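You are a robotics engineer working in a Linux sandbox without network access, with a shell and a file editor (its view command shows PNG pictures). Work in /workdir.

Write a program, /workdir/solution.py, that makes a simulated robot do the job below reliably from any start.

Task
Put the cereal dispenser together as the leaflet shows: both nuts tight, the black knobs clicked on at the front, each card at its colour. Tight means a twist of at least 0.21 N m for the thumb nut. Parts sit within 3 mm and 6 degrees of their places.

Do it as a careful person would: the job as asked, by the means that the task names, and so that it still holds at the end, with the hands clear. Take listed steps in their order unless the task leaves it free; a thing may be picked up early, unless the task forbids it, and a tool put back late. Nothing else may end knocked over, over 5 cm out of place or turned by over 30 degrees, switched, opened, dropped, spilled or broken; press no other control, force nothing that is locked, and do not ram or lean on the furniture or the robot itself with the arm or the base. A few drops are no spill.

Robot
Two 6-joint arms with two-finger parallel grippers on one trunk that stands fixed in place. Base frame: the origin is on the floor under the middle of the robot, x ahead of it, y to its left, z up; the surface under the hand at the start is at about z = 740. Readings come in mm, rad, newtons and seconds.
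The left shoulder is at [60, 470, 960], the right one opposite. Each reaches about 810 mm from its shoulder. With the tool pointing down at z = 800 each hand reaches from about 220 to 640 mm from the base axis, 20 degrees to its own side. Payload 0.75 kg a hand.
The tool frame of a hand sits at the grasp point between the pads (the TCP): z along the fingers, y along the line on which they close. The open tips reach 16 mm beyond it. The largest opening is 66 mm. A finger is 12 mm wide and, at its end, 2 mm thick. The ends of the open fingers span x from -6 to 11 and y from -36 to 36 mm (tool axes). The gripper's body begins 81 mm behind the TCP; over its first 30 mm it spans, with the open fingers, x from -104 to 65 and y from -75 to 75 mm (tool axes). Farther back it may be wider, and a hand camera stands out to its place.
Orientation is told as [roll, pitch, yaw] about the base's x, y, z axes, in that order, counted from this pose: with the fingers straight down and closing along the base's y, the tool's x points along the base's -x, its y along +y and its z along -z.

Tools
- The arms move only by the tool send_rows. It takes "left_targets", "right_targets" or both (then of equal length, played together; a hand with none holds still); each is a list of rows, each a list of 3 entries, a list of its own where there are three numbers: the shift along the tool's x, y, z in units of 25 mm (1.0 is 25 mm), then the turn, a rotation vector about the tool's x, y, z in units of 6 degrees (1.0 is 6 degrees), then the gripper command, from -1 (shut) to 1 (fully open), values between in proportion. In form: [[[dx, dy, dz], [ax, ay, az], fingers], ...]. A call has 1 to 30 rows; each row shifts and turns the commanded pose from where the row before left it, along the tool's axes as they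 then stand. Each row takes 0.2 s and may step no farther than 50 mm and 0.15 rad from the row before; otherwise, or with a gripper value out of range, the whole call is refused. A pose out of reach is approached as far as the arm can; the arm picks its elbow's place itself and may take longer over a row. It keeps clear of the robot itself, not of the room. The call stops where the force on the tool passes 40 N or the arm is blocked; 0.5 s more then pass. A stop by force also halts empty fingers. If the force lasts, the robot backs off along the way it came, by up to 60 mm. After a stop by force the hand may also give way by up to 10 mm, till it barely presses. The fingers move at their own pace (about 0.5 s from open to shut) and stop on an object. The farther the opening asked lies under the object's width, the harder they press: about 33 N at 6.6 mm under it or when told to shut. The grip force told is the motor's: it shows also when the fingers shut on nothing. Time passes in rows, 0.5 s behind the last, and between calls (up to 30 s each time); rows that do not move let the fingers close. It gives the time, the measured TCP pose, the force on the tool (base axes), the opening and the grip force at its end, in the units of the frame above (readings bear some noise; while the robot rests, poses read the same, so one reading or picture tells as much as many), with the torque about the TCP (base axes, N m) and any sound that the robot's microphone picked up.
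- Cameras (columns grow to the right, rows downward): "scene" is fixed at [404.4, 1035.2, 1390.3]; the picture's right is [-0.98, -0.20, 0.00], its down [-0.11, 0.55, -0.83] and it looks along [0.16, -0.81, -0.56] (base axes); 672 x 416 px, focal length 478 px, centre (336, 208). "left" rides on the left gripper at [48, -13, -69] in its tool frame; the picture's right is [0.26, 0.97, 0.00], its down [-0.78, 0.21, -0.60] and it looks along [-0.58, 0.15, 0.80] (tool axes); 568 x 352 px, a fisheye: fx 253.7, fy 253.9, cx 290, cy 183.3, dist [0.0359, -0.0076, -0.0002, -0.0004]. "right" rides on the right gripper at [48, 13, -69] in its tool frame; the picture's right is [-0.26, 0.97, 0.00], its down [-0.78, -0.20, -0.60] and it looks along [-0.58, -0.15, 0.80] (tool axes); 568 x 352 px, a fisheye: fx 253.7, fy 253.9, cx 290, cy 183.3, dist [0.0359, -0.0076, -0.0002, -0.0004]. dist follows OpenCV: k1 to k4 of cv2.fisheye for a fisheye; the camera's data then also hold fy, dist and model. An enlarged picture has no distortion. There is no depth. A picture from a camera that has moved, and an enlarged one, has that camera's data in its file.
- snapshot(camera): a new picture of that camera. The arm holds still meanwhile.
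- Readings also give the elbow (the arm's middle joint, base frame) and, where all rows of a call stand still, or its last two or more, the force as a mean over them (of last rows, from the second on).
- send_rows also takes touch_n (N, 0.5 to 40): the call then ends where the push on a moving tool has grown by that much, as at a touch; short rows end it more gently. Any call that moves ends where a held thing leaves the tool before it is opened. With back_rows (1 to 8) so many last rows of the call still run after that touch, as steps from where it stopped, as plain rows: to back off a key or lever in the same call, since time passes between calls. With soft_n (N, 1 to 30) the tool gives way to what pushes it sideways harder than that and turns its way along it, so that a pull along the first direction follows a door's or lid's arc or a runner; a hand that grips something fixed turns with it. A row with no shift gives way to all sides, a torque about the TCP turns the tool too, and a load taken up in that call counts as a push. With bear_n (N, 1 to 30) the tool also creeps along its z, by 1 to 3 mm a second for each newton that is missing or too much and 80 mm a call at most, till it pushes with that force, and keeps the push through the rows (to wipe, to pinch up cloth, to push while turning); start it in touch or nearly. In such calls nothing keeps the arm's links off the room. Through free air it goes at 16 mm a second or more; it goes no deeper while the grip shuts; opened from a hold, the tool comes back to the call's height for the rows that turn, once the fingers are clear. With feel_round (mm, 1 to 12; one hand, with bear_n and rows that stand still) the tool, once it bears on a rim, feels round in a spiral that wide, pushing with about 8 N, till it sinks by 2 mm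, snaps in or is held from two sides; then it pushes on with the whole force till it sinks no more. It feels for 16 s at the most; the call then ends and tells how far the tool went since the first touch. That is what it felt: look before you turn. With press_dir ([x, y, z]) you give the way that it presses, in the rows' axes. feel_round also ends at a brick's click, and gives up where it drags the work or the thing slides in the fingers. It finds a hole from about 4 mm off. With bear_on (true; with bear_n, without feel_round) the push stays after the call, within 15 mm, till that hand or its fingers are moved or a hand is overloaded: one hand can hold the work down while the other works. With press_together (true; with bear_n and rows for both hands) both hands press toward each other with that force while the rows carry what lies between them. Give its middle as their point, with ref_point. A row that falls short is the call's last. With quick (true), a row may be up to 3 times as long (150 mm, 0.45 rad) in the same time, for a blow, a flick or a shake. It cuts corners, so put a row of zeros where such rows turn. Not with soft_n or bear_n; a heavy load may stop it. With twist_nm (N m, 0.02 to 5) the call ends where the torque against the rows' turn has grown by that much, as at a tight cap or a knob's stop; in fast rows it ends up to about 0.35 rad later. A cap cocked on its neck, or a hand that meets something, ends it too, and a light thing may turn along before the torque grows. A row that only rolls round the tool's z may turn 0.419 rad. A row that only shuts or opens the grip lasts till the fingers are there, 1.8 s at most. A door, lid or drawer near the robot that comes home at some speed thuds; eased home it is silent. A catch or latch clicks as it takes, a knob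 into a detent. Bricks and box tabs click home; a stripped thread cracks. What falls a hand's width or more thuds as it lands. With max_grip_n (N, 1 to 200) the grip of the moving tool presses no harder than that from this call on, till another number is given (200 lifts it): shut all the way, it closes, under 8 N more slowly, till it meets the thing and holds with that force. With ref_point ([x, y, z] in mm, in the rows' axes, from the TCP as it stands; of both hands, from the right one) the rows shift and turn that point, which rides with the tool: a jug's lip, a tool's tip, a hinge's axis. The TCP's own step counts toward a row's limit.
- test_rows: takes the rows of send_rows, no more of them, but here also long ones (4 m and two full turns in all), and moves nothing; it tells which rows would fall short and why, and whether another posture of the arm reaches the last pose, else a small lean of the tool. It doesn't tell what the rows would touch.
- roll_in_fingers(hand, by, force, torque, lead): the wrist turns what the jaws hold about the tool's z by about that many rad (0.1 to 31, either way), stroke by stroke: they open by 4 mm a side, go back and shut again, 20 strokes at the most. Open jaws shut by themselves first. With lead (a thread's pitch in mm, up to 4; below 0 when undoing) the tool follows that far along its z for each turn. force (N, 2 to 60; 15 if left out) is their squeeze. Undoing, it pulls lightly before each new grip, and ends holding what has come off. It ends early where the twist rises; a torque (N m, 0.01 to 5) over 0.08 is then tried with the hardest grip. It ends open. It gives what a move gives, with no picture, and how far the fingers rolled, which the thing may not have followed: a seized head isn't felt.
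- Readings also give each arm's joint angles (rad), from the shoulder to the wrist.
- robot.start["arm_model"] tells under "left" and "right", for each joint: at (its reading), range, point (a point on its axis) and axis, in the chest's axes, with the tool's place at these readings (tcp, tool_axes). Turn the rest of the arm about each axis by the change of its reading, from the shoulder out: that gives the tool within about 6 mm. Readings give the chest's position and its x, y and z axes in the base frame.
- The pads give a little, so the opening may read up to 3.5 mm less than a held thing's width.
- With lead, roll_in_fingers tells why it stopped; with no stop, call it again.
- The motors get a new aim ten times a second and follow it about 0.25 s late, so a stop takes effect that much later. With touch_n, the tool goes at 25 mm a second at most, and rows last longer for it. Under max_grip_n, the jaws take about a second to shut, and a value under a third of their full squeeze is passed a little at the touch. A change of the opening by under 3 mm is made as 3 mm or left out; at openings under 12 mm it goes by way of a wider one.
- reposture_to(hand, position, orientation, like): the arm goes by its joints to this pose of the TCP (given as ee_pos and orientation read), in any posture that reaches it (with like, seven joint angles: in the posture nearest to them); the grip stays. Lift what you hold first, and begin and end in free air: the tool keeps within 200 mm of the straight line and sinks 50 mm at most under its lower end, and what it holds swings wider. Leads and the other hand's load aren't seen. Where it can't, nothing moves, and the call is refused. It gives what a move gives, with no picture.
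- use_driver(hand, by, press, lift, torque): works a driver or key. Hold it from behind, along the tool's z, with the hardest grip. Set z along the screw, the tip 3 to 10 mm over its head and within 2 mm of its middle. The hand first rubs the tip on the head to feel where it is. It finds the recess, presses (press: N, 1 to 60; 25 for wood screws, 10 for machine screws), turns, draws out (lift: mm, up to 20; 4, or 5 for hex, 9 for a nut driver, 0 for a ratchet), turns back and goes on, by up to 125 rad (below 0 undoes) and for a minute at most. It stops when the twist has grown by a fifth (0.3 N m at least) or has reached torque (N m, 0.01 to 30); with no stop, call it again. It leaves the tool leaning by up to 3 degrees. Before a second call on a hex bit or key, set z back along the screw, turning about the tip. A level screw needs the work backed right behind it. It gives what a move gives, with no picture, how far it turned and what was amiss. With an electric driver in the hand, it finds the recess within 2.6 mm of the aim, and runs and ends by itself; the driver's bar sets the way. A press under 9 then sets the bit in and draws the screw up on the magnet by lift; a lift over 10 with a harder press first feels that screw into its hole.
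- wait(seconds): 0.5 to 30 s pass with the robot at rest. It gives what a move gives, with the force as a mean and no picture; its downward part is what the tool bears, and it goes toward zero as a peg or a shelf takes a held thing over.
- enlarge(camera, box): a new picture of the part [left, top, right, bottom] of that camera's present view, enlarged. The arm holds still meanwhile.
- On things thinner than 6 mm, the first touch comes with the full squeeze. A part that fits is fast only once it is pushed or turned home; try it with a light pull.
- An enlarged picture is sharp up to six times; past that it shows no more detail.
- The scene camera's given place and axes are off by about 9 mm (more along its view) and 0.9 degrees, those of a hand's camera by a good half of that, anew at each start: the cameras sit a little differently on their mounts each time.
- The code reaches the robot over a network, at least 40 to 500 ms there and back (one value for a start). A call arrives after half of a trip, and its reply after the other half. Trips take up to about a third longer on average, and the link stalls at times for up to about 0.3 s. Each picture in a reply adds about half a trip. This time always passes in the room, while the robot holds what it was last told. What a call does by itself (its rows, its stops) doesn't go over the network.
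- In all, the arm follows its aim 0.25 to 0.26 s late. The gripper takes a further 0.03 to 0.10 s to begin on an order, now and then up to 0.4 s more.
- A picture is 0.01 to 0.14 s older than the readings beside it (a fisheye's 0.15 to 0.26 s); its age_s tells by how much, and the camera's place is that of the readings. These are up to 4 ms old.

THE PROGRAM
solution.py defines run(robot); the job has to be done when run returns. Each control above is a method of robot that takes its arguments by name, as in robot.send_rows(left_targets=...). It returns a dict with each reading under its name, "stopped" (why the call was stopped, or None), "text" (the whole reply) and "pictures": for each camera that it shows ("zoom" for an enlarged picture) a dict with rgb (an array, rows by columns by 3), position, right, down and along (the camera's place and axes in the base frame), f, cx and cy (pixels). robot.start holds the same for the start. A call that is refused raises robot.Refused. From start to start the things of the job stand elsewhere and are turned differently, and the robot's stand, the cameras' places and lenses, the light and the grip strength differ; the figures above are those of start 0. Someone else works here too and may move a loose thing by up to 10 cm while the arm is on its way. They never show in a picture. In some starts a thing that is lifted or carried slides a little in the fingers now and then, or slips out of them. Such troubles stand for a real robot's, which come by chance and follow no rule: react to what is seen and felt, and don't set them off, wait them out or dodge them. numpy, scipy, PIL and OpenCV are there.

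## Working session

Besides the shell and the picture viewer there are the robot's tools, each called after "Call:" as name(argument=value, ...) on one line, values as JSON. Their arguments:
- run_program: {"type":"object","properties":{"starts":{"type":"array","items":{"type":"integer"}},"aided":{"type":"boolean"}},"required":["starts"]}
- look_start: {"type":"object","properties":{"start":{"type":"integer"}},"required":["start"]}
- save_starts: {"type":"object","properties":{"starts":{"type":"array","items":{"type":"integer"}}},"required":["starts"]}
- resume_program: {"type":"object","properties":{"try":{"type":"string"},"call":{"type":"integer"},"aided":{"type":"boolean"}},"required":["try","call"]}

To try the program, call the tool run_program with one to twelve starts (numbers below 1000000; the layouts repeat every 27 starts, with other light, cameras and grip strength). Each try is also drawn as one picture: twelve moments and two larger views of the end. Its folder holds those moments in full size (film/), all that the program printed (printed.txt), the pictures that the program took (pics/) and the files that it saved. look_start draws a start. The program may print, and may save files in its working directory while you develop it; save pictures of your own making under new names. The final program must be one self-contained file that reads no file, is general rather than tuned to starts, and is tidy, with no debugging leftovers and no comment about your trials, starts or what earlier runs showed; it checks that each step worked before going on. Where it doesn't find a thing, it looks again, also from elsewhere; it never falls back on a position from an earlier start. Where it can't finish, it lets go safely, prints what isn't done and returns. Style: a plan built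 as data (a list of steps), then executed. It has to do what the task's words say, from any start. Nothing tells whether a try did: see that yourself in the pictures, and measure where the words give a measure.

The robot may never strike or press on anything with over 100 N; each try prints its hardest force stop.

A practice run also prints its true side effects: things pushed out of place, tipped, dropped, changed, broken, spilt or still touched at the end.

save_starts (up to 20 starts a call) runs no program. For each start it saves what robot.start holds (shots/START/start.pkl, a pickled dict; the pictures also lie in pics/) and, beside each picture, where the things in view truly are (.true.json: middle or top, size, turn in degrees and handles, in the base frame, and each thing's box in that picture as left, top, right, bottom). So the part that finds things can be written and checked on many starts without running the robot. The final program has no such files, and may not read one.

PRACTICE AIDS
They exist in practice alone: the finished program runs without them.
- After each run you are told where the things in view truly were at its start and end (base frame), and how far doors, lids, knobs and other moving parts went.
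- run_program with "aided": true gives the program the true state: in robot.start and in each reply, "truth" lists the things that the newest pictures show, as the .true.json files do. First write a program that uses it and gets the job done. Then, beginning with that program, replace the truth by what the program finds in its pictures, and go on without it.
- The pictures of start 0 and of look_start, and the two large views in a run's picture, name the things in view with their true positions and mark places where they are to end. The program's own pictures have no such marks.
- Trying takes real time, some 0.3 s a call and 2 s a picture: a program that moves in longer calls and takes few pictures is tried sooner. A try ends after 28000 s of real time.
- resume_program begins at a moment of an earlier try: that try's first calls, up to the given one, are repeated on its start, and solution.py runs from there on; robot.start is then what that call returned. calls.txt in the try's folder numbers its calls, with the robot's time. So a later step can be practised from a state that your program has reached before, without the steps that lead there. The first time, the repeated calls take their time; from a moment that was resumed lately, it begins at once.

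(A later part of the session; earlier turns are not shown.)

Call:
run_program(starts=[47,21,35,37,41,49], aided=true)

```text
start 47: the program ran to its end; ended at 1977 s after 1139 calls; force stops 0; side effects: none; picture: runs/034_start47/film.png
truly, at the start (base frame, mm): cereal stand middle [649.0, -175.0, 806.0], turned -37.0 degrees; crumb pan middle [321.0, -195.0, 749.0], turned -86.0 degrees; bridge board middle [426.0, -196.0, 746.0], turned -92.0 degrees; cereal chute middle [515.0, 294.0, 782.0], turned -172.0 degrees; paddle wheel middle [395.0, 28.0, 760.0], turned -62.0 degrees; cereal hopper middle [616.0, 65.0, 789.0], turned -95.0 degrees; hopper lid middle [388.0, 219.0, 756.0], turned 12.0 degrees; cereal chute middle [575.0, -407.0, 782.0], turned 79.0 degrees; paddle wheel middle [340.0, -411.0, 760.0], turned -97.0 degrees; cereal hopper middle [724.0, -433.0, 789.0], turned -106.0 degrees; hopper lid middle [649.0, -598.0, 756.0], turned 93.0 degrees; name card middle [453.0, -545.0, 766.0], turned -77.0 degrees; name card middle [500.0, -534.0, 766.0], turned -77.0 degrees; thumb nut middle [298.0, 42.0, 747.0], turned -175.0 degrees; wheel knob middle [400.0, 107.0, 751.0], turned -104.0 degrees; thumb nut middle [292.0, -345.0, 747.0], turned -162.0 degrees
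truly, at the end (base frame, mm): cereal stand middle [425.0, -5.0, 806.0], turned -86.0 degrees; crumb pan middle [446.0, -3.0, 756.0], turned -86.0 degrees; bridge board middle [445.0, -4.0, 851.0], turned -86.0 degrees; cereal chute middle [442.0, 53.0, 875.0], turned -87.0 degrees; paddle wheel middle [433.0, 53.0, 888.0], turned -87.0 degrees; cereal hopper middle [442.0, 53.0, 958.0], turned -87.0 degrees; hopper lid middle [442.0, 52.0, 1016.0], turned -87.0 degrees; cereal chute middle [449.0, -62.0, 875.0], turned 93.0 degrees; paddle wheel middle [441.0, -62.0, 888.0], turned -86.0 degrees; cereal hopper middle [449.0, -62.0, 958.0], turned -177.0 degrees; hopper lid middle [448.0, -62.0, 1016.0], turned -177.0 degrees; name card middle [375.0, -66.0, 769.0], turned -86.0 degrees; name card middle [367.0, 50.0, 769.0], turned -86.0 degrees; thumb nut middle [437.0, 121.0, 864.0], turned 179.0 degrees; wheel knob middle [404.0, -64.0, 888.0], turned 93.0 degrees; thumb nut middle [452.0, -129.0, 864.0], turned -169.0 degrees
stand within reach: the bridge has been moved
A thumb nut is tight with 0.38 N m.
A thumb nut is tight with 0.32 N m.

start 21: the program ran to its end; ended at 1764 s after 1183 calls; force stops 0; side effects: none; picture: runs/034_start21/film.png
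truly, at the start (base frame, mm): cereal stand middle [613.0, -130.0, 806.0], turned 9.0 degrees; crumb pan middle [269.0, -135.0, 749.0], turned -81.0 degrees; bridge board middle [379.0, -114.0, 746.0], turned -97.0 degrees; cereal chute middle [432.0, 96.0, 782.0], turned -86.0 degrees; paddle wheel middle [322.0, 148.0, 760.0], turned -85.0 degrees; cereal hopper middle [539.0, 108.0, 789.0], turned 4.0 degrees; hopper lid middle [402.0, 301.0, 756.0], turned 41.0 degrees; cereal chute middle [584.0, -274.0, 782.0], turned -117.0 degrees; paddle wheel middle [402.0, -338.0, 760.0], turned -71.0 degrees; cereal hopper middle [572.0, -412.0, 789.0], turned 88.0 degrees; hopper lid middle [467.0, -547.0, 756.0], turned 71.0 degrees; name card middle [264.0, -458.0, 766.0], turned -72.0 degrees; name card middle [310.0, -443.0, 766.0], turned -72.0 degrees; thumb nut middle [287.0, 9.0, 747.0], turned -122.0 degrees; wheel knob middle [451.0, 169.0, 751.0], turned -91.0 degrees; thumb nut middle [254.0, -332.0, 747.0], turned -66.0 degrees
truly, at the end (base frame, mm): cereal stand middle [423.0, 11.0, 806.0], turned -88.0 degrees; crumb pan middle [443.0, 11.0, 756.0], turned -88.0 degrees; bridge board middle [443.0, 12.0, 851.0], turned -88.0 degrees; cereal chute middle [441.0, 70.0, 875.0], turned -88.0 degrees; paddle wheel middle [432.0, 69.0, 888.0], turned -88.0 degrees; cereal hopper middle [441.0, 71.0, 958.0], turned -88.0 degrees; hopper lid middle [440.0, 71.0, 1016.0], turned 92.0 degrees; cereal chute middle [446.0, -46.0, 875.0], turned -88.0 degrees; paddle wheel middle [438.0, -47.0, 888.0], turned -88.0 degrees; cereal hopper middle [447.0, -46.0, 958.0], turned 93.0 degrees; hopper lid middle [447.0, -46.0, 1016.0], turned -177.0 degrees; name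 card middle [367.0, 67.0, 769.0], turned -88.0 degrees; name card middle [372.0, -48.0, 769.0], turned -88.0 degrees; thumb nut middle [439.0, 137.0, 864.0], turned -93.0 degrees; wheel knob middle [400.0, -49.0, 888.0], turned 92.0 degrees; thumb nut middle [448.0, -113.0, 864.0], turned -75.0 degrees
stand within reach: the fingers didn't get down round the bridge
A thumb nut is tight with 0.34 N m.
A thumb nut is tight with 0.28 N m.

start 35: the program ran to its end; ended at 1796 s after 1546 calls; force stops 0; side effects: cd tray is still touched; picture: runs/034_start35/film.png
truly, at the start (base frame, mm): cereal stand middle [573.0, -49.0, 806.0], turned -86.0 degrees; crumb pan middle [312.0, -59.0, 749.0], turned -83.0 degrees; bridge board middle [418.0, -104.0, 746.0], turned -96.0 degrees; cereal chute middle [338.0, 222.0, 782.0], turned 165.0 degrees; paddle wheel middle [427.0, 102.0, 760.0], turned -75.0 degrees; cereal hopper middle [569.0, 184.0, 789.0], turned -4.0 degrees; hopper lid middle [485.0, 371.0, 756.0], turned 141.0 degrees; cereal chute middle [542.0, -318.0, 782.0], turned 88.0 degrees; paddle wheel middle [378.0, -297.0, 760.0], turned -102.0 degrees; cereal hopper middle [650.0, -290.0, 789.0], turned 159.0 degrees; hopper lid middle [685.0, -453.0, 756.0], turned 98.0 degrees; name card middle [472.0, -424.0, 766.0], turned -94.0 degrees; name card middle [520.0, -427.0, 766.0], turned -94.0 degrees; thumb nut middle [325.0, 80.0, 747.0], turned -81.0 degrees; wheel knob middle [459.0, 201.0, 751.0], turned 60.0 degrees; thumb nut middle [320.0, -212.0, 747.0], turned -104.0 degrees
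truly, at the end (base frame, mm): cereal stand middle [430.0, -3.0, 806.0], turned -89.0 degrees; crumb pan middle [450.0, -5.0, 772.0], turned -89.0 degrees; bridge board middle [363.0, -381.0, 746.0], turned -90.0 degrees; cereal chute middle [338.0, 222.0, 782.0], turned 165.0 degrees; paddle wheel middle [325.0, 338.0, 760.0], turned -120.0 degrees; cereal hopper middle [603.0, 301.0, 789.0], turned -14.0 degrees; hopper lid middle [485.0, 371.0, 756.0], turned 141.0 degrees; cereal chute middle [542.0, -318.0, 782.0], turned 88.0 degrees; paddle wheel middle [460.0, -322.0, 760.0], turned -15.0 degrees; cereal hopper middle [650.0, -290.0, 789.0], turned 159.0 degrees; hopper lid middle [685.0, -453.0, 756.0], turned 98.0 degrees; name card middle [472.0, -424.0, 766.0], turned -94.0 degrees; name card middle [520.0, -427.0, 766.0], turned -94.0 degrees; thumb nut middle [325.0, 80.0, 747.0], turned -81.0 degrees; wheel knob middle [459.0, 201.0, 751.0], turned 60.0 degrees; thumb nut middle [320.0, -212.0, 747.0], turned -104.0 degrees
crumb pan in its recess: the pan didn't go into its place
crumb pan in its recess: the pan didn't go into its place
crumb pan in its recess: the pan didn't go into its place
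crumb pan in its recess: the pan didn't go into its place
crumb pan in its recess: the pan didn't go into its place
crumb pan in its recess: the pan didn't go into its place
crumb pan in its recess: the pan didn't go into its place
crumb pan in its recess: the pan didn't go into its place

start 37: the program ran to its end; ended at 1697 s after 1204 calls; force stops 0; side effects: none; picture: runs/034_start37/film.png
truly, at the start (base frame, mm): cereal stand middle [605.0, -141.0, 806.0], turned -26.0 degrees; crumb pan middle [286.0, -121.0, 749.0], turned -91.0 degrees; bridge board middle [393.0, -121.0, 746.0], turned -90.0 degrees; cereal chute middle [430.0, 91.0, 782.0], turned -61.0 degrees; paddle wheel middle [327.0, 79.0, 760.0], turned -87.0 degrees; cereal hopper middle [557.0, 87.0, 789.0], turned -93.0 degrees; hopper lid middle [316.0, 188.0, 756.0], turned -91.0 degrees; cereal chute middle [300.0, -411.0, 782.0], turned 157.0 degrees; paddle wheel middle [332.0, -324.0, 760.0], turned -92.0 degrees; cereal hopper middle [626.0, -359.0, 789.0], turned -90.0 degrees; hopper lid middle [463.0, -543.0, 756.0], turned -141.0 degrees; name card middle [478.0, -385.0, 766.0], turned -112.0 degrees; name card middle [523.0, -403.0, 766.0], turned -112.0 degrees; thumb nut middle [250.0, 23.0, 747.0], turned -85.0 degrees; wheel knob middle [502.0, 178.0, 751.0], turned -99.0 degrees; thumb nut middle [249.0, -272.0, 747.0], turned -24.0 degrees
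truly, at the end (base frame, mm): cereal stand middle [420.0, 5.0, 806.0], turned -88.0 degrees; crumb pan middle [440.0, 5.0, 756.0], turned -88.0 degrees; bridge board middle [441.0, 6.0, 851.0], turned -88.0 degrees; cereal chute middle [439.0, 64.0, 875.0], turned -88.0 degrees; paddle wheel middle [430.0, 63.0, 888.0], turned -88.0 degrees; cereal hopper middle [440.0, 64.0, 958.0], turned -178.0 degrees; hopper lid middle [441.0, 63.0, 1016.0], turned -178.0 degrees; cereal chute middle [443.0, -52.0, 875.0], turned 92.0 degrees; paddle wheel middle [435.0, -52.0, 888.0], turned -88.0 degrees; cereal hopper middle [444.0, -51.0, 958.0], turned -88.0 degrees; hopper lid middle [444.0, -51.0, 1016.0], turned 3.0 degrees; name card middle [364.0, 61.0, 769.0], turned -88.0 degrees; name card middle [368.0, -55.0, 769.0], turned -88.0 degrees; thumb nut middle [436.0, 131.0, 864.0], turned -67.0 degrees; wheel knob middle [397.0, -53.0, 888.0], turned 92.0 degrees; thumb nut middle [445.0, -119.0, 864.0], turned -31.0 degrees
stand within reach: the left arm stopped: stopped in row 6 (left hand): the held thing left the tool; the commanded pose is now the measured one
A thumb nut is tight with 0.39 N m.
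A thumb nut is tight with 0.32 N m.
first hopper on its chute: the hopper has been moved
second lid on its hopper: the right arm stopped: stopped in row 7 (right hand): the held thing left the tool; the commanded pose is now the measured one

start 41: the program ran to its end; ended at 1900 s after 1178 calls; force stops 0; side effects: none; picture: runs/034_start41/film.png
truly, at the start (base frame, mm): cereal stand middle [607.0, -53.0, 806.0], turned -87.0 degrees; crumb pan middle [353.0, -41.0, 749.0], turned -91.0 degrees; bridge board middle [462.0, -73.0, 746.0], turned -98.0 degrees; cereal chute middle [395.0, 325.0, 782.0], turned -118.0 degrees; paddle wheel middle [424.0, 144.0, 760.0], turned -58.0 degrees; cereal hopper middle [638.0, 163.0, 789.0], turned -96.0 degrees; hopper lid middle [644.0, 313.0, 756.0], turned -124.0 degrees; cereal chute middle [750.0, -191.0, 782.0], turned 26.0 degrees; paddle wheel middle [515.0, -351.0, 760.0], turned -81.0 degrees; cereal hopper middle [640.0, -330.0, 789.0], turned -106.0 degrees; hopper lid middle [665.0, -501.0, 756.0], turned 163.0 degrees; name card middle [449.0, -443.0, 766.0], turned -86.0 degrees; name card middle [497.0, -439.0, 766.0], turned -86.0 degrees; thumb nut middle [425.0, 219.0, 747.0], turned 88.0 degrees; wheel knob middle [504.0, 242.0, 751.0], turned -80.0 degrees; thumb nut middle [370.0, -211.0, 747.0], turned -72.0 degrees
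truly, at the end (base frame, mm): cereal stand middle [419.0, -21.0, 806.0], turned -91.0 degrees; crumb pan middle [440.0, -22.0, 756.0], turned -91.0 degrees; bridge board middle [440.0, -22.0, 851.0], turned -91.0 degrees; cereal chute middle [441.0, 36.0, 875.0], turned -92.0 degrees; paddle wheel middle [433.0, 36.0, 888.0], turned -92.0 degrees; cereal hopper middle [442.0, 36.0, 958.0], turned -92.0 degrees; hopper lid middle [443.0, 36.0, 1016.0], turned 178.0 degrees; cereal chute middle [438.0, -80.0, 875.0], turned 88.0 degrees; paddle wheel middle [430.0, -80.0, 888.0], turned -91.0 degrees; cereal hopper middle [437.0, -81.0, 958.0], turned -92.0 degrees; hopper lid middle [437.0, -80.0, 1016.0], turned 178.0 degrees; name card middle [366.0, 39.0, 769.0], turned -91.0 degrees; name card middle [363.0, -77.0, 769.0], turned -92.0 degrees; thumb nut middle [442.0, 104.0, 864.0], turned 81.0 degrees; wheel knob middle [392.0, -80.0, 888.0], turned 89.0 degrees; thumb nut middle [436.0, -146.0, 864.0], turned 128.0 degrees
stand within reach: the fingers didn't get down round the stand
A thumb nut is tight with 0.34 N m.
A thumb nut is tight with 0.38 N m.

start 49: the program ran to its end; ended at 1525 s after 1063 calls; force stops 0; side effects: cd wheel0 is still touched; cd chute0 is still touched; picture: runs/034_start49/film.png
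truly, at the start (base frame, mm): cereal stand middle [629.0, -75.0, 806.0], turned -34.0 degrees; crumb pan middle [323.0, -70.0, 749.0], turned -90.0 degrees; bridge board middle [401.0, -62.0, 746.0], turned -88.0 degrees; cereal chute middle [609.0, 350.0, 782.0], turned -48.0 degrees; paddle wheel middle [337.0, 147.0, 760.0], turned -81.0 degrees; cereal hopper middle [565.0, 169.0, 789.0], turned 164.0 degrees; hopper lid middle [472.0, 332.0, 756.0], turned -30.0 degrees; cereal chute middle [355.0, -401.0, 782.0], turned -19.0 degrees; paddle wheel middle [403.0, -284.0, 760.0], turned -75.0 degrees; cereal hopper middle [621.0, -324.0, 789.0], turned 11.0 degrees; hopper lid middle [630.0, -483.0, 756.0], turned 162.0 degrees; name card middle [449.0, -425.0, 766.0], turned -99.0 degrees; name card middle [496.0, -433.0, 766.0], turned -99.0 degrees; thumb nut middle [312.0, 70.0, 747.0], turned -46.0 degrees; wheel knob middle [420.0, 229.0, 751.0], turned -86.0 degrees; thumb nut middle [298.0, -222.0, 747.0], turned 157.0 degrees
truly, at the end (base frame, mm): cereal stand middle [423.0, 7.0, 806.0], turned -88.0 degrees; crumb pan middle [443.0, 9.0, 756.0], turned -88.0 degrees; bridge board middle [443.0, 8.0, 851.0], turned -88.0 degrees; cereal chute middle [441.0, 67.0, 876.0], turned -88.0 degrees; paddle wheel middle [433.0, 68.0, 895.0], turned -88.0 degrees; cereal hopper middle [612.0, 239.0, 789.0], turned 180.0 degrees; hopper lid middle [472.0, 332.0, 756.0], turned -30.0 degrees; cereal chute middle [446.0, -50.0, 875.0], turned -88.0 degrees; paddle wheel middle [435.0, -50.0, 888.0], turned -88.0 degrees; cereal hopper middle [621.0, -324.0, 789.0], turned 11.0 degrees; hopper lid middle [630.0, -483.0, 756.0], turned 162.0 degrees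; name card middle [366.0, 63.0, 769.0], turned -88.0 degrees; name card middle [372.0, -53.0, 769.0], turned -88.0 degrees; thumb nut middle [438.0, 133.0, 864.0], turned 10.0 degrees; wheel knob middle [529.0, 252.0, 751.0], turned -54.0 degrees; thumb nut middle [448.0, -117.0, 864.0], turned 159.0 degrees
A thumb nut is tight with 0.35 N m.
A thumb nut is tight with 0.40 N m.
second wheel in its chute: a pose is out of reach
second wheel in its chute: a pose is out of reach
second wheel in its chute: a pose is out of reach
second wheel in its chute: a pose is out of reach
second wheel in its chute: a pose is out of reach
second wheel in its chute: a pose is out of reach
second wheel in its chute: a pose is out of reach
second wheel in its chute: a pose is out of reach
```

```bash
cd /workdir; W=420 dev/lg 034 'FINAL|SHORT'; n=$(grep -n "STEP 2 " runs/034_start35/log.txt | cut -d: -f1); tail -n +$n runs/034_start35/log.txt | grep -v "CREEP\|\. poise\|steady" | sed -E 's/ +/ /g; s/\[ /[/g; s/np\.float64//g; s/array//g; s/ [0-9]+w\]/]/' | cut -c1-220 | head -60
```

```text
== 034_start21
[1183 1764s] FINAL board[0,20,111]0/0 chute[-58,20,135]0/0 chute[58,21,135]0/0 hopper[-59,20,218]0/0 hopper[58,22,218]1/0 pan[1,20,16]0/0 lid[-59,19,276]0/0 lid[58,22,276]1/0 card[-58,-54,29]0/0 card[57,-53,29]0/0 wheel[-58,11,148]0/90 wheel[58,13,148]0/90 nut[-125,20,124]-5/0 nut[125,21,124]13/0 knob[59,-25,148]0/90 knob[-58,-26,148]0/90
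== 034_start35
[1546 1796s] FINAL board[377,-74,6]-1/0 chute[-227,-88,42]-16/0 chute[317,106,42]-3/0 hopper[-301,178,49]-15/0 hopper[291,215,49]-22/0 pan[2,20,32]0/1 lid[-373,62,16]-40/0 lid[454,247,16]7/0 card[422,35,26]-5/0 card[426,83,26]-5/0 wheel[-343,-99,20]-31/90 wheel[319,24,20]-16/90 nut[-85,-104,7]8/0 nut[207,-114,7]-15/0 knob[-203,33,11]-31/0
== 034_start37
[1204 1697s] FINAL board[0,21,111]0/0 chute[-58,21,135]0/0 chute[58,21,135]0/0 hopper[-58,22,218]0/0 hopper[57,22,218]0/0 pan[1,20,16]0/0 lid[-57,23,276]0/0 lid[57,22,276]1/0 card[-58,-54,29]0/0 card[58,-54,29]0/0 wheel[-58,12,148]0/90 wheel[57,13,148]0/90 nut[-125,20,124]21/0 nut[125,21,124]-33/0 knob[57,-25,148]0/90
== 034_start41
[1178 1898s] FINAL board[1,21,111]0/0 chute[-57,21,135]-1/0 chute[59,20,135]-1/0 hopper[-57,22,218]-1/0 hopper[60,19,218]-1/0 pan[1,21,16]0/0 lid[-57,23,276]-1/0 lid[59,19,276]-1/0 card[-59,-54,29]0/0 card[57,-55,29]-1/0 wheel[-57,13,148]-1/90 wheel[59,12,148]0/90 nut[-125,21,124]-8/0 nut[125,19,124]39/0 knob[59,-26,148]0/90
== 034_start47
[1139 1975s] FINAL board[0,20,111]0/0 chute[-57,21,135]-1/0 chute[59,20,135]-1/0 hopper[-57,21,218]-1/0 hopper[59,20,218]-1/0 pan[-1,21,16]0/0 lid[-56,21,276]-1/0 lid[58,19,276]-1/0 card[57,-54,29]0/0 card[-59,-54,29]0/0 wheel[-57,12,148]-1/90 wheel[58,12,148]0/90 nut[-125,21,124]-5/0 nut[126,18,124]7/0 knob[57,-25,148]-1/90
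== 034_start49
[1063 1525s] FINAL board[0,20,111]0/0 chute[-59,20,136]0/2 chute[58,21,135]0/0 hopper[-225,197,49]-2/0 hopper[338,186,49]9/0 pan[-1,20,16]0/0 lid[-323,60,16]-32/0 lid[497,190,16]-20/0 card[-58,-55,29]0/0 card[58,-53,29]0/0 wheel[-61,12,155]0/90 wheel[57,10,148]0/90 nut[-125,19,124]8/0 nut[125,21,124]-23/0 knob[-241,114,11]34/0
[202 330s] STEP 2 crumb pan in its recess
[202 330s] ways pan 2 None ((6.0), 'left', 0, ([312., -56.]))
[206 338s] . see pan all 0.68 0.62 [-0.5 0.4 -0.7 0.3 -0.2 -0.1] left 0.67 0.62/271 [-0.3 0.3 -0.8 0.1 -0. -0. ]
[213 348s] gripped pan left tilt 0 miss 2.6 width 55.0 of 55 26.1
[215 350s] . see pan all 0.81 0.69 [3.7 -3.7 -1.7 -0.3 -0.6 0. ] left 0.82 0.69/276 [1.8 -1.9 -0.7 0.2 0. 0. ]
[215 350s] in hand pan [-5.3 -0.1 1.7 -0.2 -0.6 -0. ] [0.67]
[218 360s] . see pan all 0.57 0.53 [1.4 0.5 2.1 -0.4 -0.9 0.1] left 0.61 0.58/253 [0.1 1.6 3.4 0.9 -0.9 0.4]
[218 360s] in hand pan [-3.7 -0. -2.6 -1.4 -0.1 -0.4] [0.56]
[224 367s] . see pan all 0.63 0.58 [-0.2 5. -0.5 0.3 0.2 0.4] left 0.57 0.53/272 [0. 1.3 0.5 0.2 0.1 -0. ] sceneZ 0.69 0.48/388 [-0.2 1.5 -0.5 0.1 0. -0.2]
[224 367s] ways pan 21 (0.8, 'left', 20, ([448., -1.])) None
[228 371s] . see pan all 0.65 0.54 [0.1 0.5 -0.3 0.5 0.1 0.2] left 0.63 0.59/206 [0. 1.6 -0.6 0.2 -0.1 -0. ] sceneZ 0.68 0.51/385 [0.1 -1.3 0. 0.1 0. -0.1]
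[234 380s] gripped pan left tilt 20 miss 1.3 width 55.1 of 55 26.6
[237 381s] . see pan all 0.66 0.55 [0.3 -0.8 -0.6 -0.4 1.9 -0.3] left 0.65 0.63/281 [0.9 0.1 1.4 0.4 -0.8 -0. ] sceneZ 0.71 0.53/326 [-0.7 0.6 -0.9 -0.1 0.7 0.1]
[237 381s] in hand pan [-0.4 0.8 -0.9 1.1 -0.1 -0.2] [0.57]
[242 391s] . see stand all 0.59 0.56 [-0.6 0. -0.1 0. 0.1 -0. ] left 0.33 0.27/137 [0. -0. 0.9 0. -0.1 -0.2] sceneZ 0.63 0.61/382 [-0.4 0.1 -0.2 -0. -0. 0.1] rightZ 0.67 0.64/487 [-0.4 -0.6 0.2 0. 0.1 0. ]
[242 391s] . see pan all 0.62 0.51 [0.3 0.2 6.8 0.1 -0.5 0.5] left 0.59 0.57/292 [-0.1 -1.4 2.3 -0.5 -0.6 0.2] sceneZ 0.74 0.70/210 [0.6 -0.8 1.2 0.1 -0.1 -0.3] rightZ 0.69 0.58/258 [0.2 0.8 0.8 0.2 0.1 -0.3]
[242 391s] in hand pan [-3.5 0.7 -5.9 0.7 -0.3 -0.3] [0.57 0.6 ]
[242 391s] check fit pan [-2.16 0. 30.51 -0.23 0.19 0.34]
[246 394s] . see stand all 0.67 0.65 [-0.4 -0.2 0.3 0.1 0.1 0.1] left 0.66 0.52/146 [-0.3 -0. 0.7 -0. 0.1 -0.1] sceneZ 0.70 0.70/361 [0.1 0.4 -0. -0. -0. 0.1] rightZ 0.73 0.70/449 [0. -0.5 0.1 -0. 0. 0. ]
[246 394s] . see pan all 0.66 0.60 [0.1 0.3 0.9 0.2 -0. 0. ] left 0.64 0.62/294 [0.3 0.3 0.5 0.2 0.1 0.2] sceneZ 0.76 0.72/206 [0.2 -0.5 0.2 -0.1 -0.7 -0.1] rightZ 0.66 0.60/268 [0.1 0.9 -0.2 -0. 0.6 -0.1]
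[246 394s] in hand pan [-3.3 0.8 -6.9 0.5 -0.1 -0.3] [0.67 0.63]
[246 394s] check fit pan [0.94 1.08 11.12 -0. -0.47 0.06]
[252 402s] poised [0. 0.] 0.8 [-2.45 -1.23 14.28 -0.37 0.43 -0.02]
[253 403s] lowered [-1.07 1. 5.94 0.28 0.04 0.09] [-3.2 3.6 5. ]
[254 404s] lowered [-1.07 1. 5.94 0.28 0.04 0.09] [-3.3 4.1 5.8]
[256 406s] poised [-0.44 0.41] 0.4 [-1.74 -0.79 10.96 -0.14 0.12 -0. ]
[257 408s] lowered [-1.57 -0.38 6.08 0.18 -0.21 -0.07] [-15.9 15.8 8.2]
[258 409s] lowered [-1.56 -0.37 6. 0.18 -0.21 -0.07] [-15.7 15.6 7.2]
[265 417s] poised [0.07 -0.85] 0.5 [-1.67 -1.89 12.75 -0.18 0.04 0.03]
[266 418s] lowered [0.13 -0.44 6.16 0.18 -0.48 -0.03] [-8.9 9.5 7. ]
[267 420s] lowered [0.13 -0.44 6.16 0.18 -0.48 -0.03] [-9.6 9.8 6.7]
[271 421s] . see stand all 0.63 0.61 [-0. -0. 0.3 0. 0. 0.1] left 0.61 0.51/136 [0.3 0.1 0.8 0. 0. -0.1] sceneZ 0.68 0.66/379 [-0.1 0.2 -0.1 -0. -0. 0.1] rightZ 0.69 0.66/469 [0.1 -0.4 0.2 -0. 0. 0.1]
[271 421s] . see pan all 0.64 0.59 [0.1 -0.2 0.2 -0.3 0.2 -0. ] left 0.62 0.59/263 [-0.2 -1. -1.3 -0.2 -0.5 0.2] sceneZ 0.78 0.76/201 [0.8 -0.3 1. 0.2 -0.3 -0.3] rightZ 0.68 0.57/256 [0.2 1.1 0.4 0.1 0.5 -0.3]
[271 421s] in hand pan [-3.3 0.7 -6.1 0.6 -0.6 -0.3] [0.63 0.62]
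[271 421s] check fit pan [-1.25 -1.81 10.12 -0.09 0.32 -0.14]
[274 425s] poised [0.63 0.82] 0.4 [-0.09 0.24 9.28 0.33 -0.21 0.08]
[275 426s] lowered [1.18 1.21 4.91 0.5 -0.66 -0.01] [-14. 14.1 6.3]
[276 428s] lowered [1.18 1.21 4.91 0.5 -0.66 -0.01] [-14.2 13.8 6.2]
[282 435s] poised [-1.18 -0.21] 0.4 [-2.18 -1.2 10.14 -0.06 0.22 -0.01]
[283 436s] lowered [-0.44 0.25 4.94 0.48 -0.36 0.05] [-4.3 6.6 6.7]
[284 437s] lowered [-0.35 0.41 4.96 0.55 -0.39 0.09] [-14.7 14.2 5.4]
[291 446s] poised [1.13 -0.72] 1.2 [0.19 -3.14 12.8 -0.4 -0.26 -0.1 ]
[292 447s] lowered [2.44 -1.9 4.51 0.04 -0.93 -0.12] [-11.7 11.1 4.2]
[293 448s] lowered [2.44 -1.9 4.51 0.04 -0.93 -0.12] [-10.6 10.6 5.2]
[296 448s] . see stand all 0.69 0.67 [0.2 0.1 -0.1 -0. -0.1 -0. ] left 0.75 0.64/145 [0.4 0.1 0. 0.1 0.1 -0.3] sceneZ 0.71 0.70/357 [-0.3 0.2 -0.2 -0. -0. 0.1] rightZ 0.71 0.68/445 [0.1 -0.4 0.2 -0. 0. 0.1]
[296 448s] . see pan all 0.65 0.64 [0.2 0.5 0.8 0.1 -0.4 -0.1] left 0.67 0.64/293 [0.2 -0.1 0.4 0.3 0.3 0.2] sceneZ 0.81 0.81/185 [0.1 -0.7 0. -0. -0.8 -0. ] rightZ 0.59 0.58/265 [0.1 1.1 0.1 -0.2 0.3 -0.1]
[296 448s] in hand pan [-3.1 0.7 -7. 0.3 -0.3 -0.2] [0.67 0.65]
[296 448s] check fit pan [2.67 -1.72 5.49 -0.31 -1.11 -0. ]
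[300 450s] . see stand all 0.63 0.61 [-0.2 -0. 0.2 -0. 0. 0.1] left 0.60 0.38/169 [0.5 0. 1.4 0. -0.1 -0.4] sceneZ 0.67 0.66/377 [-0.3 0.2 -0.1 -0. -0. 0.2] rightZ 0.69 0.67/470 [0. -0.5 0.2 -0.1 0. 0.1]
[300 450s] . see pan all 0.59 0.54 [0.3 -0.1 0.4 -0.1 0.7 0.1] left 0.62 0.59/266 [-0. -1.5 -0.7 0.4 0. -0.2] sceneZ 0.77 0.72/202 [0.6 0.1 0.8 -0.2 -0.4 0.1] rightZ 0.62 0.56/259 [0.4 1. 0.4 -0.2 0.2 -0. ]
[300 450s] in hand pan [-3.2 0.9 -7.1 0.7 -0.3 -0.1] [0.61 0.61]
[300 450s] check fit pan [-0.11 -3.52 11.12 -0.35 -0.64 -0.14]
[306 458s] poised [-0.38 1.42] 0.6 [-2.64 -0.44 14.51 0.09 0.04 -0.03]
[307 459s] lowered [-0.64 1.67 5.89 0.59 -0.41 -0.02] [-3.1 3.2 6.2]
[308 460s] lowered [-0.65 1.66 5.98 0.58 -0.41 -0.02] [-14.3 14.2 5.6]
[310 463s] poised [-0.73 -1.41] 0.4 [-2.24 -3.13 13.66 -1.06 0.43 -0.05]
[311 464s] lowered [0.17 -1.19 4.77 -0.66 -0.12 -0.19] [1.7 -0.3 6.9]
[312 465s] lowered [0.17 -1.19 4.77 -0.66 -0.12 -0.19] [1.1 -0.6 6.7]
[315 465s] . see stand all 0.69 0.68 [-0.1 -0. -0.1 -0.1 0.1 0.1] left 0.73 0.64/143 [-0.4 -0.2 -0.3 -0.1 0.1 0. ] sceneZ 0.70 0.69/360 [-0.1 0.3 -0.1 0. -0. 0. ] rightZ 0.71 0.68/442 [0.2 -0.3 0.2 -0. 0. 0. ]
[315 465s] . see pan all 0.62 0.59 [-0.1 0.1 -0.1 -0.5 0.1 0. ] left 0.65 0.63/293 [0.1 -0.4 0. 0.3 0.4 0.4] sceneZ 0.75 0.71/199 [-0. -0.7 -0.2 -0.1 -0.8 -0.1] rightZ 0.63 0.55/260 [0. 1.3 0.1 -0.1 0.7 -0.2]
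```

```bash
cd /workdir; sed -n '/^def pan_shape/,/^def full/p' src/c_parts.py | head -24; grep -n "recess\|6.8\|14" src/c_parts.py | head; cp runs/034_start35/v0296_stand.jpg /tmp/a.jpg; grep -h "check fit pan\|in hand pan\|placed pan" runs/034_start21/log.txt runs/034_start4[17]/log.txt| cut -c1-110; sed -n '1,45p;60,140p' src/d_vision.py
```

```text
def pan_shape():
    s = Shape()
    s.loop(rect(99.5, 27.6, 17.7), True)
    s.loop(rect(99.7, 28, 1.8))
    s.loop(rect(97.2, 24.8, 3.3))
    s.frame(99.8, 28, [(0, 98.5, 0, 26.5)], 0.5, 17.4)
    return s


def bridge_shape():
    s = Shape()
    for half, x in (((141, 29.5), 0), ((23, 23), -STATION), ((23, 23), STATION)):
        low, high = rect(*half, 0.3, x), rect(*half, 11.7, x)
        s.loop(high, True)
        s.loop(low)
        s.sides(low, high)
    for k in (-1, 1):
        s.ring((k * POST, 0, 11.7), 4.3)
    s.frame(141, 29.5, [(k * STATION, 23, 0, 23) for k in (-1, 1)], 0.3, 11.7)
    return s


def box_shape(hx, hy, height):
    s = Shape()
11:SOCKET = 14.5       # how far a knob slips onto its shaft before it has to be pressed
17:    s.loop(rect(143, 64.9, 0))
18:    s.loop(rect(143, 17.3, 19.8, 0, -47.6))
19:    s.line((-143, 64.9, 13.8), (143, 64.9, 13.8))
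22:    s.outline += list(zip(rect(143, 65, 13), np.roll(rect(143, 65, 13), -1, 0)))
23:    s.block(-143, 143, -64.9, 64.9, 0, 6.6)
24:    s.frame(143, 64.9, [(0, 101.4, AXIS, 29.2)], 0, 13.8)
25:    s.block(-143, 143, -64.9, -30.3, 0, 19.8)
27:        s.line((k * 143, -30.3, 13.8), (k * 143, 64.9, 13.8))
28:        s.line((k * 143, 64.9, 0), (k * 143, 64.9, 13.8))
[267 460s 555w] in hand pan [-1.6  0.5  1.9  1.2 -1.1 -0.2] [0.56]
[272 470s 571w] in hand pan [ 0.1  0.2 -1.6  0.8 -0.2  0.1] [0.6  0.51]
[272 470s 571w] check fit pan [ 2.96  0.65 28.45 -0.19 -0.63  0.06]
[276 472s 577w] in hand pan [-0.1  0.2 -2.   0.7  0.1  0. ] [0.64 0.57]
[276 472s 577w] check fit pan [-0.44  0.89 13.91  0.07 -0.2   0.23]
[294 492s 605w] in hand pan [-0.   0.2 -2.   0.4 -1.3  0.1] [0.68 0.57]
[294 492s 605w] check fit pan [-0.29  1.63  4.11 -0.26  1.3   0.23]
[306 504s 622w] in hand pan [-0.4  0.1 -2.3 -0.3 -1.3  0.5] [0.71 0.67]
[306 504s 622w] check fit pan [ 0.39  0.04  0.72 -0.63  0.19 -0.33]
[311 508s 629w] placed pan [ 0.31  0.02  0.68 -0.53  0.22 -0.48] 0.7
[74 160s 178w] in hand pan [-2.3  0.5  2.   0.2 -0.4 -0.2] [0.56]
[76 166s 186w] in hand pan [-3.1  0.   2.8 -1.  -0.4  0.7] [0.46]
[192 374s 414w] in hand pan [ 2.2  1.2 -2.   3.   0.  -1.6] [0.46]
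[197 386s 433w] in hand pan [ 2.6  0.8 -0.2  2.  -0.4 -0.5] [0.59 0.44]
[197 386s 433w] check fit pan [ 1.97 -6.42 25.68 -2.34 -0.07  0.38]
[201 389s 440w] in hand pan [ 2.9  0.8 -0.5  2.6 -0.7 -0.7] [0.61 0.49]
[201 389s 440w] check fit pan [ 1.47 -2.81 13.37  0.13 -0.17  0.54]
[212 402s 459w] in hand pan [ 2.8  0.7 -0.6  2.1 -0.3 -0.3] [0.72 0.64]
[212 402s 459w] check fit pan [-0.85 -1.3  -0.66 -0.47  0.12  0.17]
[217 407s 468w] placed pan [-0.6  -0.79 -1.18  1.64 -0.32  0.28] 0.66
[80 177s 191w] in hand pan [-1.   0.2  3.   1.1 -1.5 -0.6] [0.62]
[82 183s 200w] in hand pan [-1.6  0.2  1.7  0.4 -2.  -0.1] [0.63]
[277 550s 614w] in hand pan [-0.2  0.  -1.3  0.  -1.6 -0.2] [0.53]
[283 568s 639w] in hand pan [ 0.5  0.1 -2.5 -1.5  0.3  0.1] [0.5  0.58]
[283 568s 639w] check fit pan [-3.15 -1.87 24.9   1.09  2.49 -0.2 ]
[286 572s 644w] in hand pan [ 0.1  0.1 -2.6 -1.8  0.3  0.2] [0.56 0.58]
[286 572s 644w] check fit pan [-1.54 -0.29 11.24  0.09  0.45 -0.12]
[293 581s 658w] in hand pan [ 0.3  0.2 -1.5 -1.3  0.7  0.3] [0.6  0.61]
[293 581s 658w] check fit pan [ 1.03 -1.26 -0.24 -0.71 -0.05 -0.44]
[298 586s 665w] placed pan [-0.56 -1.27 -0.25  0.14 -0.65  0.07] 0.62
# ------------------------------------------------------------------------------------------------
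# Vision: find shapes on the table, and fit their edges to pictures.
# ------------------------------------------------------------------------------------------------


class View:
    """A picture with its camera's pose T. Blinds are (shape, pose in the camera's frame)."""

    def __init__(self, picture, camera=None):
        self.picture, self.camera, self.blinds = picture, camera, []
        self.q = self.stray = None
        self.rgb = np.ascontiguousarray(picture["rgb"])
        self.height, self.width = self.rgb.shape[:2]
        u, _, v = np.linalg.svd(np.array([picture[k] for k in ("right", "down", "along")]).T)
        self.told = pose(picture["position"], u @ v)
        self.T = self.told if camera is None else camera.T
        self.f, self.fisheye = float(picture["f"]), picture.get("model") == "fisheye"
        self.levels = {}

    def tones(self, level=0):
        """The picture on a scale that lifts dark tones, smoothed for steps of 2 ** level pixels."""
        if level not in self.levels:
            if level == 0:
                self.levels[0] = cv2.GaussianBlur(np.log(self.rgb.astype(np.float32) + 22), (0, 0), 0.7)
            else:
                self.levels[level] = cv2.GaussianBlur(self.tones(), (0, 0), 0.5 * 2 ** level)
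        return self.levels[level]

    def project(self, points):
        c = (np.asarray(points, float) - self.T[:3, 3]) @ self.T[:3, :3]
        p = self.picture
        if self.fisheye:
            r = np.hypot(c[..., 0], c[..., 1]) + 1e-9
            t = np.arctan2(r, c[..., 2])
            k = p["dist"]
            s = t * (1 + t * t * (k[0] + t * t * (k[1] + t * t * (k[2] + t * t * k[3])))) / r
            s = np.where(t < 1.06, s, 1e3)
            return np.stack([p["f"] * s * c[..., 0] + p["cx"], p["fy"] * s * c[..., 1] + p["cy"]], -1) - PIXEL
        z = np.maximum(c[..., 2], 1e-3)
        return np.stack([self.f * c[..., 0] / z + p["cx"], self.f * c[..., 1] / z + p["cy"]], -1)

    def inside(self, uv, border=3):
        return ((uv[..., 0] > border) & (uv[..., 0] < self.width - 1 - border)
                & (uv[..., 1] > border) & (uv[..., 1] < self.height - 1 - border))


    def colour(self, points, own, others):
        """The median colour at those of a body's points that can be seen, or None."""
        points = points[self.sees(points, [own], others)]
        return np.median(self.read(self.rgb, self.project(points)), 0) if len(points) > 2 else None

    def edge_points(self, bodies, others, most):
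        """Points spread evenly over the visible edges, with the edges' directions."""
        eye = self.T[:3, 3]
        ends = np.concatenate([apply(T, shape.segments(apply(inv(T), eye))) for shape, T in bodies])
        steps = np.linspace(0, 1, 9)[None, :, None]
        fine = ends[:, :1] + (ends[:, 1:] - ends[:, :1]) * steps
        uv = self.project(fine)
        pixels = np.minimum(norm(np.diff(uv, axis=1), axis=2), 300)
        pixels *= self.inside(uv[:, 1:], -60) | self.inside(uv[:, :-1], -60)
        total = np.cumsum(pixels.ravel())
        if total[-1] < 30:
            return np.zeros((0, 3)), np.zeros((0, 3))
        marks = np.arange(1.5, total[-1], max(3.0, total[-1] / most))
        piece = np.searchsorted(total, marks)
        share = 1 - (total[piece] - marks) / pixels.ravel()[piece]
        edge = piece // 8
        way = ends[edge, 1] - ends[edge, 0]
        points = ends[edge, 0] + way * ((piece % 8 + share) / 8)[:, None]
        seen = self.sees(points, bodies, others)
        return points[seen], (way / norm(way, axis=1, keepdims=True))[seen]

    def gauge(self, points, ways, pivot):
        """Pixels, edge normals, and how far each point moves along its normal with a twist."""
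        uv = self.project(points)
        slope = np.stack([self.project(points + 0.05 * e) - uv for e in np.eye(3)], 2) / 0.05
        tangent = np.einsum("nij,nj->ni", slope, ways)
        tangent /= norm(tangent, axis=1, keepdims=True) + 1e-9
        normal = tangent[:, ::-1] * [1, -1]
        pull = np.clip(np.einsum("ni,nij->nj", normal, slope), -60, 60)
        return uv, normal, np.c_[pull, np.cross(points - pivot, pull)]

    def crossings(self, uv, normal, reach, level, keep=5):
        """The strongest picture edges along each normal: their offsets (pixels) and strengths."""
        step = 2 ** level
        k = np.arange(-reach - 2, reach + 3) * step
        tangent = normal[:, ::-1] * [-1, 1]
        line = uv[:, None] + k[None, :, None] * normal[:, None]
        rows = [self.read(self.tones(level), line + s * step * tangent[:, None]) for s in (-2, -1, 0, 1, 2)]
        mean = sum(rows) / 5
        across = norm(mean[:, 2:] - mean[:, :-2], axis=2)
        lengthwise = norm(rows[4] + rows[3] - rows[1] - rows[0], axis=2)[:, 1:-1] / 3
        a, b, c = across[:, :-2], across[:, 1:-1], across[:, 2:]
        backdrop = cv2.blur(across, (11, 1))[:, 1:-1]
        power = np.maximum(0, np.minimum(b - 1.6 * lengthwise[:, 1:-1], 2 * (b - 0.8 * backdrop)) - 0.004)
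        strength = power / (power + 0.03) * ((b > a) & (b >= c) & self.inside(line[:, 2:-2], 1))
        offset = k[2:-2] + step * np.clip((a - c) / (2 * (a - 2 * b + c) - 1e-9), -0.5, 0.5)
        best = np.argsort(-strength, axis=1)[:, :keep]
        return np.take_along_axis(offset, best, 1), np.take_along_axis(strength, best, 1)


PIXEL = 0.5


@dataclass
class Fit:
    move: np.ndarray        # the rigid motion that lays the bodies onto the pictures
    info: np.ndarray        # what the pictures alone tell about a twist about the pivot
    twist: np.ndarray       # the twist that the pictures alone ask for, times info
    match: float            # mean strength of the picture edges right under the model's edges
    count: int              # how many edge points were looked at
    firm: float = 0.0       # the match of those edges that fix the worst matched direction


def fit(views, bodies, pivot, cov, others=(), most=700, starts=24):
    """Move the bodies (shape, pose) as one, within the covariance, onto the pictures' edges."""
    rng = np.random.default_rng(1)
    values, vectors = np.linalg.eigh(cov)
    root = vectors * np.sqrt(np.maximum(values, 1e-12))
    z = np.zeros(6)
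    scale = 1.0
    for stage in range(4):
        move = motion(root @ z, pivot)
        placed = [(shape, move @ T) for shape, T in bodies]
        parts = []
        for view in views:
```

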